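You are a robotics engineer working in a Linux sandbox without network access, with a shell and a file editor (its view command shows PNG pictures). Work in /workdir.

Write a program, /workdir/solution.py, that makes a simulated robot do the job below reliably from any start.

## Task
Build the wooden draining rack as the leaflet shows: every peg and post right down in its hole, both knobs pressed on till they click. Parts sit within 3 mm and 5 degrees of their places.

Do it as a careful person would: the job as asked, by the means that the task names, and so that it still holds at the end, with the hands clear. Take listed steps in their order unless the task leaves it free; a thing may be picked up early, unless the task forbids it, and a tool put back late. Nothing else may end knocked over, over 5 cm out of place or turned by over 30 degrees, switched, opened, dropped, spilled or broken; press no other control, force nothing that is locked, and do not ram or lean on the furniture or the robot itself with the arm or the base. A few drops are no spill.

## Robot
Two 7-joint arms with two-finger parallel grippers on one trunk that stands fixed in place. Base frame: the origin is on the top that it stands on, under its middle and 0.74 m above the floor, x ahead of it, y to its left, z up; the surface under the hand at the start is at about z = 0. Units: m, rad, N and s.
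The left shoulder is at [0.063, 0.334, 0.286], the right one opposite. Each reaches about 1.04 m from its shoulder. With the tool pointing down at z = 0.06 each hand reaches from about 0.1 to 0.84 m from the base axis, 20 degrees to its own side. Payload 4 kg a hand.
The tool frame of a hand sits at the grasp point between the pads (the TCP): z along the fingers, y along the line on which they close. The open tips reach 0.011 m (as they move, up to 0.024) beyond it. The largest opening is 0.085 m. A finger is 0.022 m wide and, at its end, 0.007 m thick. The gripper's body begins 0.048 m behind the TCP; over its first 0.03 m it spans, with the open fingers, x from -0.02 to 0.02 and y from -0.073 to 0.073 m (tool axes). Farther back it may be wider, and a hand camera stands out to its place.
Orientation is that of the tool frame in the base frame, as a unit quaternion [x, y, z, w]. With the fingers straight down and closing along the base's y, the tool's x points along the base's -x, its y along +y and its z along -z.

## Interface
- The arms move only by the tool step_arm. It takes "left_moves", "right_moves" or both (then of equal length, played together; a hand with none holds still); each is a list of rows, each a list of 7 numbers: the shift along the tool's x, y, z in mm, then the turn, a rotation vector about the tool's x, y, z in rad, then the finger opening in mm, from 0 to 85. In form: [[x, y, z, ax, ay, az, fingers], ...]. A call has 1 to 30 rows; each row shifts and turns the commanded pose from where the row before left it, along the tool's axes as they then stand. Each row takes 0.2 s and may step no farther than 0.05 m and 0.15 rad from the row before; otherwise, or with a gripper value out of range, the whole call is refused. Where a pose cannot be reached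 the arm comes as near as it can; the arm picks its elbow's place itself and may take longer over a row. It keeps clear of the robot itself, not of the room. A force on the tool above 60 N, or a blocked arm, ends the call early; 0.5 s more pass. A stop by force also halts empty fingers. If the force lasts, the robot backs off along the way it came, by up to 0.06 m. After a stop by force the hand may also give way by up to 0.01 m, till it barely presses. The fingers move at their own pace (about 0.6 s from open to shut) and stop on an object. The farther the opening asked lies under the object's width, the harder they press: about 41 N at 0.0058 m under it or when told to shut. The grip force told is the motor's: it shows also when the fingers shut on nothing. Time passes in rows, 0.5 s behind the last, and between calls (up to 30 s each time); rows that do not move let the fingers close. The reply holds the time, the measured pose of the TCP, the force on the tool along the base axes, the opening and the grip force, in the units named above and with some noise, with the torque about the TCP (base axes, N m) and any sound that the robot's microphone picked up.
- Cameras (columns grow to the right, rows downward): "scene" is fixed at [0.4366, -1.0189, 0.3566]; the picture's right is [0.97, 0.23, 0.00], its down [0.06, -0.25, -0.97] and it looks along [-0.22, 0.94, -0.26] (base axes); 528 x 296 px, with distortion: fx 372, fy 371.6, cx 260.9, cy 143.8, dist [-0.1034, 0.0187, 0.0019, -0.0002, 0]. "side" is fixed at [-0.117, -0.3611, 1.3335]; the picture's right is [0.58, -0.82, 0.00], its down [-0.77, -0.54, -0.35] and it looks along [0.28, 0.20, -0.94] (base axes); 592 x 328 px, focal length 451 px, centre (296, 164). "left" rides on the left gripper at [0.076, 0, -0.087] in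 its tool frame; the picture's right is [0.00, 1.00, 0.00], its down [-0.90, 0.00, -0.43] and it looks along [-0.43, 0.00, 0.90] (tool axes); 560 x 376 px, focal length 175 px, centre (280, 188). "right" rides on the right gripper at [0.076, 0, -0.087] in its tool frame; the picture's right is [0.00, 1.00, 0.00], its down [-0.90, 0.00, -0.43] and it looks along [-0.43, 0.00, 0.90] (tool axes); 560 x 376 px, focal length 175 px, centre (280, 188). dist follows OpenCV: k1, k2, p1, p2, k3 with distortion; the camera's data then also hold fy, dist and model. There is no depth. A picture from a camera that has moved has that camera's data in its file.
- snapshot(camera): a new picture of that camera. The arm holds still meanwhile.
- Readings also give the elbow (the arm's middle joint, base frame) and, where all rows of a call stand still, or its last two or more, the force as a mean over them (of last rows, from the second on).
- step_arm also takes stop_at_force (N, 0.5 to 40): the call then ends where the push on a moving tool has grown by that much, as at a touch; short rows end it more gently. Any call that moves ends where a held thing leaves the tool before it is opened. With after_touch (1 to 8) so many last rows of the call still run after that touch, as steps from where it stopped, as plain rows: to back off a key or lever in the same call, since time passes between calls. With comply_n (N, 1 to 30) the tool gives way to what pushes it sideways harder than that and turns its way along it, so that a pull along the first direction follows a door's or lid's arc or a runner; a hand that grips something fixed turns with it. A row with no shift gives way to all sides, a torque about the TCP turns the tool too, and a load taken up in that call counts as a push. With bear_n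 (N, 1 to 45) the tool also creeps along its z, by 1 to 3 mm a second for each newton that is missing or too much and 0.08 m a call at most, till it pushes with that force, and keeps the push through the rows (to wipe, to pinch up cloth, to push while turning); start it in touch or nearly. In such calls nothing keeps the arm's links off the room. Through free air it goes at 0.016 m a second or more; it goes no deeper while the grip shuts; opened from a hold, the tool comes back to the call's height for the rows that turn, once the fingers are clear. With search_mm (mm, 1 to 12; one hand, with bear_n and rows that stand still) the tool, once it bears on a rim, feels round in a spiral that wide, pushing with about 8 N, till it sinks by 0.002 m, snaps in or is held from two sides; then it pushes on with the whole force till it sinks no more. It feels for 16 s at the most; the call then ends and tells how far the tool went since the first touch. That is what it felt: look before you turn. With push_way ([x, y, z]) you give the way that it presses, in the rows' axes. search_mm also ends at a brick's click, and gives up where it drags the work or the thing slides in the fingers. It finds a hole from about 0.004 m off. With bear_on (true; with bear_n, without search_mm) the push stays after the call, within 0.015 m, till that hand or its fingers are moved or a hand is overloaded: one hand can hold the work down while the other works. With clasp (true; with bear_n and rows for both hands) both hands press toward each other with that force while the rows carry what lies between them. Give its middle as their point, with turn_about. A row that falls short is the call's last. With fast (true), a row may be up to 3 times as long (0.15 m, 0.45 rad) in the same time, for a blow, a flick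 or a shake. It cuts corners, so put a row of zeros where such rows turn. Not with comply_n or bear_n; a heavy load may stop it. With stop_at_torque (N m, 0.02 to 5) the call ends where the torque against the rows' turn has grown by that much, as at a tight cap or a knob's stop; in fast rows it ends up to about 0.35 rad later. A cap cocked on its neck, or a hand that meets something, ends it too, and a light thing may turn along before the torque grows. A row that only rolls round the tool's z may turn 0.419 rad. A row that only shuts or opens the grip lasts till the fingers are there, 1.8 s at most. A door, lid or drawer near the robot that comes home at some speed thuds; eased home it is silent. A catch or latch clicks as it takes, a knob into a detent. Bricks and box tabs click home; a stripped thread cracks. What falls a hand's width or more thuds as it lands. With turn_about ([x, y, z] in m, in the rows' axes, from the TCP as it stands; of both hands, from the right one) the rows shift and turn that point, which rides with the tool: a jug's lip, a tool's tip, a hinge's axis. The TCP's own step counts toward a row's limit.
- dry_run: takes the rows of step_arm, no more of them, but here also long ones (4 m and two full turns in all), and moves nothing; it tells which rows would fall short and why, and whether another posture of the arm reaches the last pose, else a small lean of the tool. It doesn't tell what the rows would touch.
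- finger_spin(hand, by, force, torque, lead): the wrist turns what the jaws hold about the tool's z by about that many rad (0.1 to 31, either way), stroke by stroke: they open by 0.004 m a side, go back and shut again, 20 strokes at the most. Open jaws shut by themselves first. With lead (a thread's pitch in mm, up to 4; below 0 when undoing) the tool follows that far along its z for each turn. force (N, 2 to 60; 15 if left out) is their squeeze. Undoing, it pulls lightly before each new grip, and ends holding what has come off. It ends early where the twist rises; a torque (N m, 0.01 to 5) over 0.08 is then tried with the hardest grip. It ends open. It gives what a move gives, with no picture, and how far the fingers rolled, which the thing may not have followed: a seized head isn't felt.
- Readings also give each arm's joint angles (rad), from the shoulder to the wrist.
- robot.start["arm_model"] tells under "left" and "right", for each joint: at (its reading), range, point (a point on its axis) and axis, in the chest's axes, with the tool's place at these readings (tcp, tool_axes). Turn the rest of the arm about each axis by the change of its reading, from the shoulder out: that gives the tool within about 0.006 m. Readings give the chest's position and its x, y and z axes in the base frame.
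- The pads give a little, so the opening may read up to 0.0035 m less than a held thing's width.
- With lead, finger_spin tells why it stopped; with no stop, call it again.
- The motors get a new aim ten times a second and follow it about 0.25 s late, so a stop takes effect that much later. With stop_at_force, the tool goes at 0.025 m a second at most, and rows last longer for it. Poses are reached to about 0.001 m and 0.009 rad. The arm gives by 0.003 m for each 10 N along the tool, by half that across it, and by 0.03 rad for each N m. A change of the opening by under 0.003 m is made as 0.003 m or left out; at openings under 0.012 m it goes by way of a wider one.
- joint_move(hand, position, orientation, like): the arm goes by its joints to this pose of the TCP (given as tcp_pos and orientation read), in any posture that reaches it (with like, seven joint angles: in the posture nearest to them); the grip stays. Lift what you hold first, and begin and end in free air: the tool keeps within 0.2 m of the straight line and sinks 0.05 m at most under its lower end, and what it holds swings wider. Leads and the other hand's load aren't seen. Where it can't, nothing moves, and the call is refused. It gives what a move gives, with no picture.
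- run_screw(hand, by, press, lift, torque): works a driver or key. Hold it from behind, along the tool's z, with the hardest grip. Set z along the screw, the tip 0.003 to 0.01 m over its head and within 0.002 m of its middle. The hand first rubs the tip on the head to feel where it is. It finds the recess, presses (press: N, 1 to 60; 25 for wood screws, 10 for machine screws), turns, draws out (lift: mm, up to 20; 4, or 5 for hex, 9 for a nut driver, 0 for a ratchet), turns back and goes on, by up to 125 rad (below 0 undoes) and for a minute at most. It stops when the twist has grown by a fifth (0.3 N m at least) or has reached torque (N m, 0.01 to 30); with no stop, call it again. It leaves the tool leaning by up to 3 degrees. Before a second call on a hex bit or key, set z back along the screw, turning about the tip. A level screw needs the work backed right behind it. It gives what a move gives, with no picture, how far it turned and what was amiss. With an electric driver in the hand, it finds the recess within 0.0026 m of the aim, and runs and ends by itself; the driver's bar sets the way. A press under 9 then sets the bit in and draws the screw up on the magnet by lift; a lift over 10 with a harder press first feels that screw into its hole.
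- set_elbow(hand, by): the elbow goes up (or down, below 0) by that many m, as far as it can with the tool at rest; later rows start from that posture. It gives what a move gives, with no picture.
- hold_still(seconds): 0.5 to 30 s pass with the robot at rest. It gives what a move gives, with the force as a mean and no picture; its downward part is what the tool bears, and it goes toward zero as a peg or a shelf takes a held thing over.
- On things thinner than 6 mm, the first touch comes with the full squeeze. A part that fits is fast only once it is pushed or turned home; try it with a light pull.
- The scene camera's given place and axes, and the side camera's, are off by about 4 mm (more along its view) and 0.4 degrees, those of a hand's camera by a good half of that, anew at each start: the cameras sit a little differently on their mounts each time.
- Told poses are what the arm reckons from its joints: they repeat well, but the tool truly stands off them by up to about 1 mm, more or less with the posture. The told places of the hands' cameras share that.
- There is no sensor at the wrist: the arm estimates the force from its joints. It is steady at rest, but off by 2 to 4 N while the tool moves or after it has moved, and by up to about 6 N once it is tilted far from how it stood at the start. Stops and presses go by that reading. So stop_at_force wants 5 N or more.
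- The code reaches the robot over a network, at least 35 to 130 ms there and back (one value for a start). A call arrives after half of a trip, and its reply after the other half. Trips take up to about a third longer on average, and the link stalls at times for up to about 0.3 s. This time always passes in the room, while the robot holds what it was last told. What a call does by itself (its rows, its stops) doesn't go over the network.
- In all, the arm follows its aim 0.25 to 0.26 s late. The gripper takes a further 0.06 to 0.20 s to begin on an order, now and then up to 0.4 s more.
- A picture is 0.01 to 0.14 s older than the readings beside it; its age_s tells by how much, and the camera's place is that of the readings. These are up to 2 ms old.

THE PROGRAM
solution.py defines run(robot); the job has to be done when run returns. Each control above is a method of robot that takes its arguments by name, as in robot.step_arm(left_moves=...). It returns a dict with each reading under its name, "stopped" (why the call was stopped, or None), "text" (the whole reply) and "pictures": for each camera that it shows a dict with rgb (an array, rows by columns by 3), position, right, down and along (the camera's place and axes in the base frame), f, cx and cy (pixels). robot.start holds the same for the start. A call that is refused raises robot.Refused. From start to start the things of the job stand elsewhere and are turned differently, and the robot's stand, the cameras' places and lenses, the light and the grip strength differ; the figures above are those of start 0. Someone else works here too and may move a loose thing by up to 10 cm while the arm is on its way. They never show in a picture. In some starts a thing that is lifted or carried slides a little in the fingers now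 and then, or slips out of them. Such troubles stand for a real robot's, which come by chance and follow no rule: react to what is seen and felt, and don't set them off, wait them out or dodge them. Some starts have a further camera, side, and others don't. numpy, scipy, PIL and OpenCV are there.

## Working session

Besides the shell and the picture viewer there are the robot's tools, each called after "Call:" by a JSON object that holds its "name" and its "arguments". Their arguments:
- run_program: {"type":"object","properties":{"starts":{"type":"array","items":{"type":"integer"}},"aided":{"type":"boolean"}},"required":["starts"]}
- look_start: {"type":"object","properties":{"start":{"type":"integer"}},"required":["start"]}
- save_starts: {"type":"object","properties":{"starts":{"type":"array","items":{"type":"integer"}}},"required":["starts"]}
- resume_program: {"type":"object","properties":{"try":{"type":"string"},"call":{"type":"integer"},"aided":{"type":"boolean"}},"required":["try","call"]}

Start 0 reads:
clock: 0.0
left_tcp_pos: [0.5432, -0.0235, 0.3352]
left_orientation: [-0.001, 1.0, 0.0, 0.001]
left_wrist_force: [0.0, 0.0, 0.0]
left_moment: [0.0, 0.0, 0.0]
left_finger_gap: 0.0852
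left_gripper_force: 0.1
left_joint angles: [0.581, 0.763, -0.155, 0.644, 0.108, 1.74, 2.466]
left_elbow: [0.3051, 0.176, 0.5909]
right_tcp_pos: [0.4006, -0.368, 0.3328]
right_orientation: [0.0, 1.0, 0.0, 0.001]
right_wrist_force: [0.0, 0.0, 0.0]
right_moment: [0.0, 0.0, 0.0]
right_finger_gap: 0.0852
right_gripper_force: 0.2
right_joint angles: [1.906, -0.639, 1.306, 1.719, 0.616, 1.606, 2.505]
right_elbow: [0.1509, -0.5591, 0.6269]
chest position: [-0.0001, -0.0001, 0.2857]
chest axes: [[1.0, 0.0004, 0.0], [-0.0004, 1.0, 0.0], [0.0, 0.0, 1.0]]
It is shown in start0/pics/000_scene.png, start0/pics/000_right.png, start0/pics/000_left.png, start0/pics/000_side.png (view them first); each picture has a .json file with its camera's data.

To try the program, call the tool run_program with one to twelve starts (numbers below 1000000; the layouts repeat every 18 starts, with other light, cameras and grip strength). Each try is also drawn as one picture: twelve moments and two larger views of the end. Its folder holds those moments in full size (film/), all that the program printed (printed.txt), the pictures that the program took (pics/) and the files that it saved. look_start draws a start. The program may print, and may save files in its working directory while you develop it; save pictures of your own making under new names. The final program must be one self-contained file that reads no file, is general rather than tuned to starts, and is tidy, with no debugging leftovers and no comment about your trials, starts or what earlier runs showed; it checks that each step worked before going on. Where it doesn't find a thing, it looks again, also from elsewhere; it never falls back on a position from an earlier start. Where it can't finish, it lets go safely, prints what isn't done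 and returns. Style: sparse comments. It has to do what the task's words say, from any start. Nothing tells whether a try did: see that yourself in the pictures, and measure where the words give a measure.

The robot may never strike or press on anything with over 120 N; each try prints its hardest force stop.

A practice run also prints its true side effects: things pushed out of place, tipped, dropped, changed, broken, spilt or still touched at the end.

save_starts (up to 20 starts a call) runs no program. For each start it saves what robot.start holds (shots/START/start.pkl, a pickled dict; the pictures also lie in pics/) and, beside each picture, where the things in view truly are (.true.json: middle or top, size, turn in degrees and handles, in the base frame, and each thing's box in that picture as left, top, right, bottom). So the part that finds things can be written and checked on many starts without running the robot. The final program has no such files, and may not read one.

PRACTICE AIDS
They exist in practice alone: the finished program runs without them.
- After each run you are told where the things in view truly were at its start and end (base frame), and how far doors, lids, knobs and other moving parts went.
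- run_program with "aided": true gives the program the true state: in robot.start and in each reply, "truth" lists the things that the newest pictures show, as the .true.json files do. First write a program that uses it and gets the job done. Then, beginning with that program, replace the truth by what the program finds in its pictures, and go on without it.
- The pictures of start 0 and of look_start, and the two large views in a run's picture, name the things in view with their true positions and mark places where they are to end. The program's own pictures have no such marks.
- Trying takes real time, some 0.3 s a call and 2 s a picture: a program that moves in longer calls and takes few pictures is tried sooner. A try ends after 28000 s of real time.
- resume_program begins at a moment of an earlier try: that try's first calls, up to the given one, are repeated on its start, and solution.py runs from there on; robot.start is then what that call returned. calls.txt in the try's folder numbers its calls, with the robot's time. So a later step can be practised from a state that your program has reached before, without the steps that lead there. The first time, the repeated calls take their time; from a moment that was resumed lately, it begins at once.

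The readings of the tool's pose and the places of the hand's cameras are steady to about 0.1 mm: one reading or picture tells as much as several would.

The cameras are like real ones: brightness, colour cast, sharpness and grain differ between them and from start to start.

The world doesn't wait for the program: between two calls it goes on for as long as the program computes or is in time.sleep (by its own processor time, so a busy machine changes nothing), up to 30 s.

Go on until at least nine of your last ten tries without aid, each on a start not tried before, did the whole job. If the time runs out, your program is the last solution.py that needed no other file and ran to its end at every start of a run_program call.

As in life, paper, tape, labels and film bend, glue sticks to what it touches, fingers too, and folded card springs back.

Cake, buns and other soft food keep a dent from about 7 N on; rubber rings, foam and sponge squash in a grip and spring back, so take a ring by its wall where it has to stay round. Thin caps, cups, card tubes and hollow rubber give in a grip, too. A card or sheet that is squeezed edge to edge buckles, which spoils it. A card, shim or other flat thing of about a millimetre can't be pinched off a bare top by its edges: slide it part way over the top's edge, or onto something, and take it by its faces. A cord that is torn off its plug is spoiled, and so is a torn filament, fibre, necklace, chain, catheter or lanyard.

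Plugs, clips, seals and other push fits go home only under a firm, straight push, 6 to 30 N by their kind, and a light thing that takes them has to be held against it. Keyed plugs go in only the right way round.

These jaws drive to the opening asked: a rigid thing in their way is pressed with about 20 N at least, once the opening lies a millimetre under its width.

```bash
cd /workdir; ls -laR . | head -100; nproc; free -g; python3 -c "import cv2, scipy, numpy; print(cv2.__version__, scipy.__version__, numpy.__version__)"
```

```text
.:
total 16
drwxr-xr-x  4 agent agent 4096 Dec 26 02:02 .
drwxr-xr-x 22 root  root  4096 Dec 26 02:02 ..
drwxr-xr-x  2 agent agent 4096 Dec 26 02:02 pics
drwxr-xr-x  3 agent agent 4096 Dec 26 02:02 start0

./pics:
total 8
drwxr-xr-x 2 agent agent 4096 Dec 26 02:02 .
drwxr-xr-x 4 agent agent 4096 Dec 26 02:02 ..

./start0:
total 12
drwxr-xr-x 3 agent agent 4096 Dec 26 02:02 .
drwxr-xr-x 4 agent agent 4096 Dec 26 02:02 ..
drwxr-xr-x 2 agent agent 4096 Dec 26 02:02 pics

./start0/pics:
total 1212
drwxr-xr-x 2 agent agent   4096 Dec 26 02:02 .
drwxr-xr-x 3 agent agent   4096 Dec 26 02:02 ..
-rw-r--r-- 1 agent agent    198 Jan  1  1970 000_left.json
-rw-r--r-- 1 agent agent 293167 Jan  1  1970 000_left.png
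-rw-r--r-- 1 agent agent    198 Jan  1  1970 000_right.json
-rw-r--r-- 1 agent agent 326120 Jan  1  1970 000_right.png
-rw-r--r-- 1 agent agent    275 Jan  1  1970 000_scene.json
-rw-r--r-- 1 agent agent 250803 Jan  1  1970 000_scene.png
-rw-r--r-- 1 agent agent    199 Jan  1  1970 000_side.json
-rw-r--r-- 1 agent agent 338219 Jan  1  1970 000_side.png
2
               total        used        free      shared  buff/cache   available
Mem:               3           0           3           0           0           3
Swap:              0           0           0
4.12.0 1.16.1 2.3.5
```

View /workdir/start0/pics/000_scene.png

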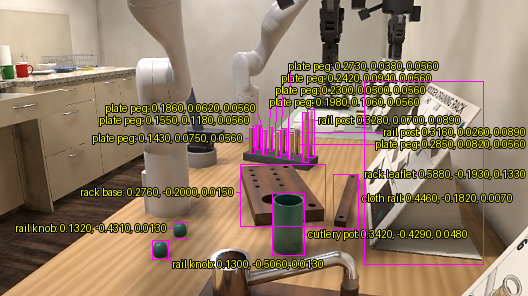

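View /workdir/start0/pics/000_right.png

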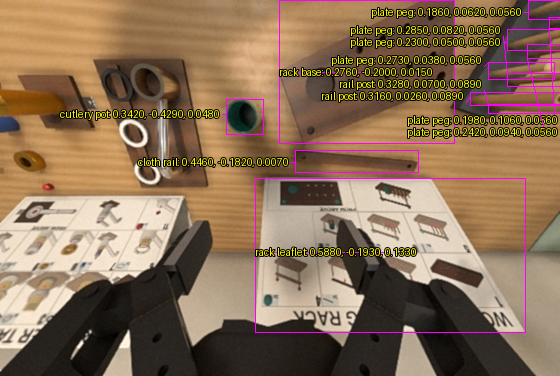

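View /workdir/start0/pics/000_left.png

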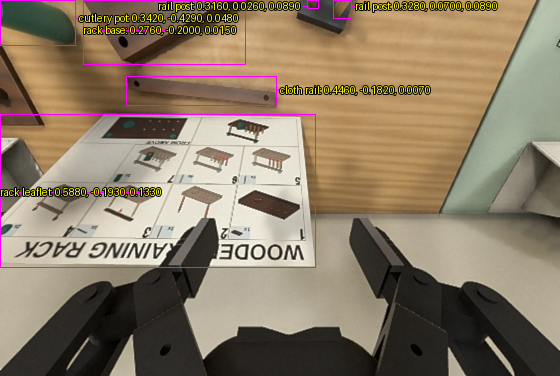

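View /workdir/start0/pics/000_side.png

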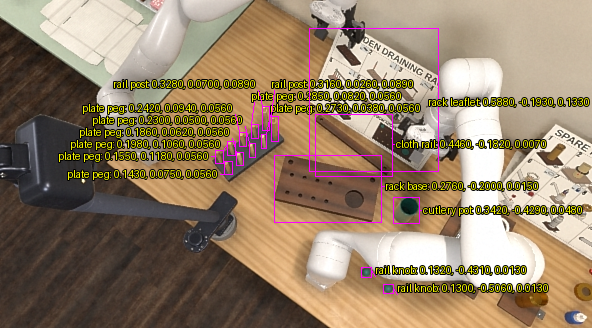

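Call:
{"name": "save_starts", "arguments": {"starts": [0,1,2,3,4,5,6,7,8,9,10,11,12,13,14,15,16,17]}}

```text
shots/0: start.pkl, pics/000_scene.true.json, pics/000_right.true.json, pics/000_left.true.json, pics/000_side.true.json
shots/1: start.pkl, pics/000_scene.true.json, pics/000_right.true.json, pics/000_left.true.json, pics/000_side.true.json
shots/2: start.pkl, pics/000_scene.true.json, pics/000_right.true.json, pics/000_left.true.json, pics/000_side.true.json
shots/3: start.pkl, pics/000_scene.true.json, pics/000_right.true.json, pics/000_left.true.json, pics/000_side.true.json
shots/4: start.pkl, pics/000_scene.true.json, pics/000_right.true.json, pics/000_left.true.json, pics/000_side.true.json
shots/5: start.pkl, pics/000_scene.true.json, pics/000_right.true.json, pics/000_left.true.json, pics/000_side.true.json
shots/6: start.pkl, pics/000_scene.true.json, pics/000_right.true.json, pics/000_left.true.json, pics/000_side.true.json
shots/7: start.pkl, pics/000_scene.true.json, pics/000_right.true.json, pics/000_left.true.json, pics/000_side.true.json
shots/8: start.pkl, pics/000_scene.true.json, pics/000_right.true.json, pics/000_left.true.json, pics/000_side.true.json
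shots/9: start.pkl, pics/000_scene.true.json, pics/000_right.true.json, pics/000_left.true.json, pics/000_side.true.json
shots/10: start.pkl, pics/000_scene.true.json, pics/000_right.true.json, pics/000_left.true.json, pics/000_side.true.json
shots/11: start.pkl, pics/000_scene.true.json, pics/000_right.true.json, pics/000_left.true.json, pics/000_side.true.json
shots/12: start.pkl, pics/000_scene.true.json, pics/000_right.true.json, pics/000_left.true.json, pics/000_side.true.json
shots/13: start.pkl, pics/000_scene.true.json, pics/000_right.true.json, pics/000_left.true.json, pics/000_side.true.json
shots/14: start.pkl, pics/000_scene.true.json, pics/000_right.true.json, pics/000_left.true.json, pics/000_side.true.json
shots/15: start.pkl, pics/000_scene.true.json, pics/000_right.true.json, pics/000_left.true.json, pics/000_side.true.json
shots/16: start.pkl, pics/000_scene.true.json, pics/000_right.true.json, pics/000_left.true.json, pics/000_side.true.json
shots/17: start.pkl, pics/000_scene.true.json, pics/000_right.true.json, pics/000_left.true.json, pics/000_side.true.json
```

```bash
cd /workdir; cat start0/pics/*.json; ls -R shots | head -40; ls pics | head
```

```text
{"position": [0.4668, -0.0231, 0.4224], "right": [-0.0017, 1.0, -0.0016], "down": [0.9021, 0.0022, 0.4316], "along": [0.4316, -0.0007, -0.9021], "f": 175.0, "cx": 280.0, "cy": 188.0, "age_s": 0.036}{"position": [0.3251, -0.3689, 0.4188], "right": [0.0005, 1.0, -0.0008], "down": [0.9017, -0.0001, 0.4323], "along": [0.4323, -0.0009, -0.9017], "f": 175.0, "cx": 280.0, "cy": 188.0, "age_s": 0.033}{"position": [0.4366, -1.0189, 0.3566], "right": [0.9732, 0.2299, 0.0], "down": [0.06, -0.2541, -0.9653], "along": [-0.2219, 0.9395, -0.2611], "f": 372.0, "cx": 260.9, "cy": 143.8, "fy": 371.6, "dist": [-0.1034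, 0.0187, 0.0019, -0.0002, 0], "model": "radial", "age_s": 0.044}{"position": [-0.117, -0.3611, 1.3335], "right": [0.5776, -0.8163, 0.0], "down": [-0.7651, -0.5414, -0.3485], "along": [0.2845, 0.2013, -0.9373], "f": 450.6, "cx": 296.0, "cy": 164.0, "age_s": 0.031}shots:
0
1
10
11
12
13
14
15
16
17
2
3
4
5
6
7
8
9

shots/0:
pics
start.pkl

shots/0/pics:
000_left.json
000_left.png
000_left.true.json
000_right.json
000_right.png
000_right.true.json
000_scene.json
000_scene.png
000_scene.true.json
000_side.json
000_side.png
000_side.true.json

shots/1:
pics
```

```bash
cd /workdir; cat shots/0/pics/000_side.true.json; echo; python3 -c "
import pickle
d=pickle.load(open('shots/0/start.pkl','rb'))
for k,v in d.items():
    if k=='pictures':
        for c,p in v.items(): print(c,{a:(b if a!='rgb' else b.shape) for a,b in p.items()})
    else: print(k,repr(v))
"
```

```text
{"time_s": 0.0, "things": [{"name": "rack base", "centre": [0.276, -0.2, 0.015], "size": [0.3, 0.144, 0.03], "yaw": -68.0, "tilt": 0, "foot_top_z": [0.0, 0.03], "box": [274, 155, 381, 222]}, {"name": "plate peg", "centre": [0.143, 0.075, 0.056], "size": [0.012, 0.012, 0.095], "yaw": -106.0, "tilt": 0, "foot_top_z": [0.008, 0.103], "box": [224, 161, 232, 174]}, {"name": "plate peg", "centre": [0.155, 0.118, 0.056], "size": [0.012, 0.012, 0.095], "yaw": -106.0, "tilt": 0, "foot_top_z": [0.008, 0.103], "box": [215, 150, 223, 163]}, {"name": "plate peg", "centre": [0.186, 0.062, 0.056], "size": [0.012, 0.012, 0.095], "yaw": -106.0, "tilt": 0, "foot_top_z": [0.008, 0.103], "box": [236, 152, 243, 165]}, {"name": "plate peg", "centre": [0.198, 0.106, 0.056], "size": [0.012, 0.012, 0.095], "yaw": -106.0, "tilt": 0, "foot_top_z": [0.008, 0.103], "box": [227, 141, 235, 155]}, {"name": "plate peg", "centre": [0.23, 0.05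, 0.056], "size": [0.012, 0.012, 0.095], "yaw": -106.0, "tilt": 0, "foot_top_z": [0.008, 0.103], "box": [249, 143, 255, 157]}, {"name": "plate peg", "centre": [0.242, 0.094, 0.056], "size": [0.012, 0.012, 0.095], "yaw": -106.0, "tilt": 0, "foot_top_z": [0.008, 0.103], "box": [239, 132, 246, 146]}, {"name": "plate peg", "centre": [0.273, 0.038, 0.056], "size": [0.012, 0.012, 0.095], "yaw": -106.0, "tilt": 0, "foot_top_z": [0.008, 0.103], "box": [261, 134, 266, 148]}, {"name": "plate peg", "centre": [0.285, 0.082, 0.056], "size": [0.012, 0.012, 0.095], "yaw": -106.0, "tilt": 0, "foot_top_z": [0.008, 0.103], "box": [251, 124, 258, 138]}, {"name": "rail post", "centre": [0.316, 0.026, 0.089], "size": [0.016, 0.016, 0.161], "yaw": -106.0, "tilt": 0, "foot_top_z": [0.008, 0.169], "box": [271, 116, 278, 141]}, {"name": "rail post", "centre": [0.328, 0.07, 0.089], "size": [0.016, 0.016, 0.161], "yaw": -106.0, "tilt": 0, "foot_top_z": [0.008, 0.169], "box": [262, 106, 269, 130]}, {"name": "cloth rail", "centre": [0.446, -0.182, 0.007], "size": [0.292, 0.024, 0.014], "yaw": 85.0, "tilt": 0, "foot_top_z": [0.0, 0.014], "box": [315, 114, 392, 176]}, {"name": "cutlery pot", "centre": [0.342, -0.429, 0.048], "size": [0.055, 0.055, 0.095], "yaw": -92.0, "tilt": 0, "foot_top_z": [0.0, 0.095], "box": [393, 197, 419, 223]}, {"name": "rail knob", "centre": [0.132, -0.431, 0.013], "size": [0.024, 0.023, 0.025], "yaw": -11.0, "tilt": 0, "foot_top_z": [0.0, 0.025], "box": [361, 267, 371, 277]}, {"name": "rail knob", "centre": [0.13, -0.506, 0.013], "size": [0.024, 0.023, 0.025], "yaw": -84.0, "tilt": 0, "foot_top_z": [0.0, 0.025], "box": [383, 284, 393, 293]}, {"name": "rack leaflet", "centre": [0.588, -0.193, 0.133], "size": [0.42, 0.193, 0.265], "yaw": -91.0, "tilt": 0, "foot_top_z": [0.0,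 0.265], "box": [309, 28, 438, 171]}]}
stopped None
text 'clock: 0.0\nleft_tcp_pos: [0.5432, -0.0235, 0.3352]\nleft_orientation: [-0.001, 1.0, 0.0, 0.001]\nleft_wrist_force: [0.0, 0.0, 0.0]\nleft_moment: [0.0, 0.0, 0.0]\nleft_finger_gap: 0.0852\nleft_gripper_force: 0.1\nleft_joint angles: [0.581, 0.763, -0.155, 0.644, 0.108, 1.74, 2.466]\nleft_elbow: [0.3051, 0.176, 0.5909]\nright_tcp_pos: [0.4006, -0.368, 0.3328]\nright_orientation: [0.0, 1.0, 0.0, 0.001]\nright_wrist_force: [0.0, 0.0, 0.0]\nright_moment: [0.0, 0.0, 0.0]\nright_finger_gap: 0.0852\nright_gripper_force: 0.2\nright_joint angles: [1.906, -0.639, 1.306, 1.719, 0.616, 1.606, 2.505]\nright_elbow: [0.1509, -0.5591, 0.6269]\nchest position: [-0.0001, -0.0001, 0.2857]\nchest axes: [[1.0, 0.0004, 0.0], [-0.0004, 1.0, 0.0], [0.0, 0.0, 1.0]]'
clock 0.0
left_tcp_pos [0.5432, -0.0235, 0.3352]
left_orientation [-0.001, 1.0, 0.0, 0.001]
left_wrist_force [0.0, 0.0, 0.0]
left_moment [0.0, 0.0, 0.0]
left_finger_gap 0.0852
left_gripper_force 0.1
left_joint angles [0.581, 0.763, -0.155, 0.644, 0.108, 1.74, 2.466]
left_elbow [0.3051, 0.176, 0.5909]
right_tcp_pos [0.4006, -0.368, 0.3328]
right_orientation [0.0, 1.0, 0.0, 0.001]
right_wrist_force [0.0, 0.0, 0.0]
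right_moment [0.0, 0.0, 0.0]
right_finger_gap 0.0852
right_gripper_force 0.2
right_joint angles [1.906, -0.639, 1.306, 1.719, 0.616, 1.606, 2.505]
right_elbow [0.1509, -0.5591, 0.6269]
chest position [-0.0001, -0.0001, 0.2857]
chest axes [[1.0, 0.0004, 0.0], [-0.0004, 1.0, 0.0], [0.0, 0.0, 1.0]]
scene {'position': array([ 0.4366, -1.0189,  0.3566]), 'right': array([0.9732, 0.2299, 0.    ]), 'down': array([ 0.06  , -0.2541, -0.9653]), 'along': array([-0.2219,  0.9395, -0.2611]), 'f': 372.0, 'cx': 260.9, 'cy': 143.8, 'fy': 371.6, 'dist': array([-0.1034,  0.0187,  0.0019, -0.0002,  0.    ]), 'model': 'radial', 'age_s': 0.044, 'rgb': (296, 528, 3)}
right {'position': array([ 0.3251, -0.3689,  0.4188]), 'right': array([ 5.e-04,  1.e+00, -8.e-04]), 'down': array([ 9.017e-01, -1.000e-04,  4.323e-01]), 'along': array([ 4.323e-01, -9.000e-04, -9.017e-01]), 'f': 175.0, 'cx': 280.0, 'cy': 188.0, 'age_s': 0.033, 'rgb': (376, 560, 3)}
left {'position': array([ 0.4668, -0.0231,  0.4224]), 'right': array([-0.0017,  1.    , -0.0016]), 'down': array([0.9021, 0.0022, 0.4316]), 'along': array([ 4.316e-01, -7.000e-04, -9.021e-01]), 'f': 175.0, 'cx': 280.0, 'cy': 188.0, 'age_s': 0.036, 'rgb': (376, 560, 3)}
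side {'position': array([-0.117 , -0.3611,  1.3335]), 'right': array([ 0.5776, -0.8163,  0.    ]), 'down': array([-0.7651, -0.5414, -0.3485]), 'along': array([ 0.2845,  0.2013, -0.9373]), 'f': 450.6, 'cx': 296.0, 'cy': 164.0, 'age_s': 0.031, 'rgb': (328, 592, 3)}
arm_model {'left': {'at': [0.58119, 0.76236, -0.15464, 0.64333, 0.10821, 1.73957, 2.46528], 'range': [[-3.05433, 3.05433], [-2.19911, 2.19911], [-3.05433, 3.05433], [0.03491, 2.53073], [-3.05433, 3.05433], [-2.04204, 2.04204], [-3.05433, 3.05433]], 'point': [[0.06, 0.33, -0.1283], [0.063, 0.3345, 0.0], [0.1879, 0.26, 0.1522], [0.3053, 0.1754, 0.305], [0.4616, 0.0421, 0.341], [0.5429, -0.0233, 0.3589], [0.543, -0.0235, 0.1915]], 'axis': [[0.0, 0.0, -1.0], [0.5491, 0.8358, 0.0], [0.5772, -0.3792, 0.7232], [0.6357, 0.7646, -0.1064], [0.7693, -0.616, 0.1693], [0.625, 0.7806, 0.0001], [0.0011, -0.0008, -1.0]], 'slides': [False, False, False, False, False, False, False], 'tcp': [0.5432, -0.0237, 0.0494], 'tool_axes': [[-1.0, -0.0011, -0.0011], [-0.0011, 1.0, -0.0008], [0.0011, -0.0008, -1.0]]}, 'right': {'at': [1.90642, -0.63949, 1.30586, 1.71863, 0.6154, 1.60518, 2.50455], 'range': [[-3.05433, 3.05433], [-2.19911, 2.19911], [-3.05433, 3.05433], [0.03491, 2.53073], [-3.05433, 3.05433], [-2.04204, 2.04204], [-3.05433, 3.05433]], 'point': [[0.06, -0.33, -0.1283], [0.0651, -0.3282, 0.0], [0.1124, -0.4447, 0.1689], [0.1506, -0.5591, 0.3413], [0.315, -0.4313, 0.3526], [0.4, -0.3682, 0.3564], [0.4003, -0.3681, 0.189]], 'axis': [[0.0, 0.0, 1.0], [-0.9442, -0.3294, 0.0], [-0.1965, 0.5635, -0.8024], [-0.5022, 0.645, 0.5759], [-0.8039, -0.5936, -0.0363], [-0.594, 0.8045, -0.0011], [-0.0021, -0.0002, 1.0]], 'slides': [False, False, False, False, False, False, False], 'tcp': [0.4006, -0.368, 0.0469], 'tool_axes': [[-1.0, 0.0011,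 -0.0021], [0.0011, 1.0, 0.0002], [0.0021, 0.0002, -1.0]]}}
```

```bash
cd /workdir; mkdir -p viz; python3 -c "
import cv2,numpy as np
for cam in ['side','scene','right','left']:
    ims=[]
    for s in range(18):
        im=cv2.imread(f'shots/{s}/pics/000_{cam}.png')
        im=cv2.resize(im,(560,330))
        cv2.putText(im,str(s),(5,25),0,0.8,(0,255,255),2)
        ims.append(im)
    for k in range(2):
        g=np.vstack([np.hstack(ims[k*9+r*3:k*9+r*3+3]) for r in range(3)])
        cv2.imwrite(f'viz/{cam}_{k}.png',g)
"
```

```text
(no output)
```

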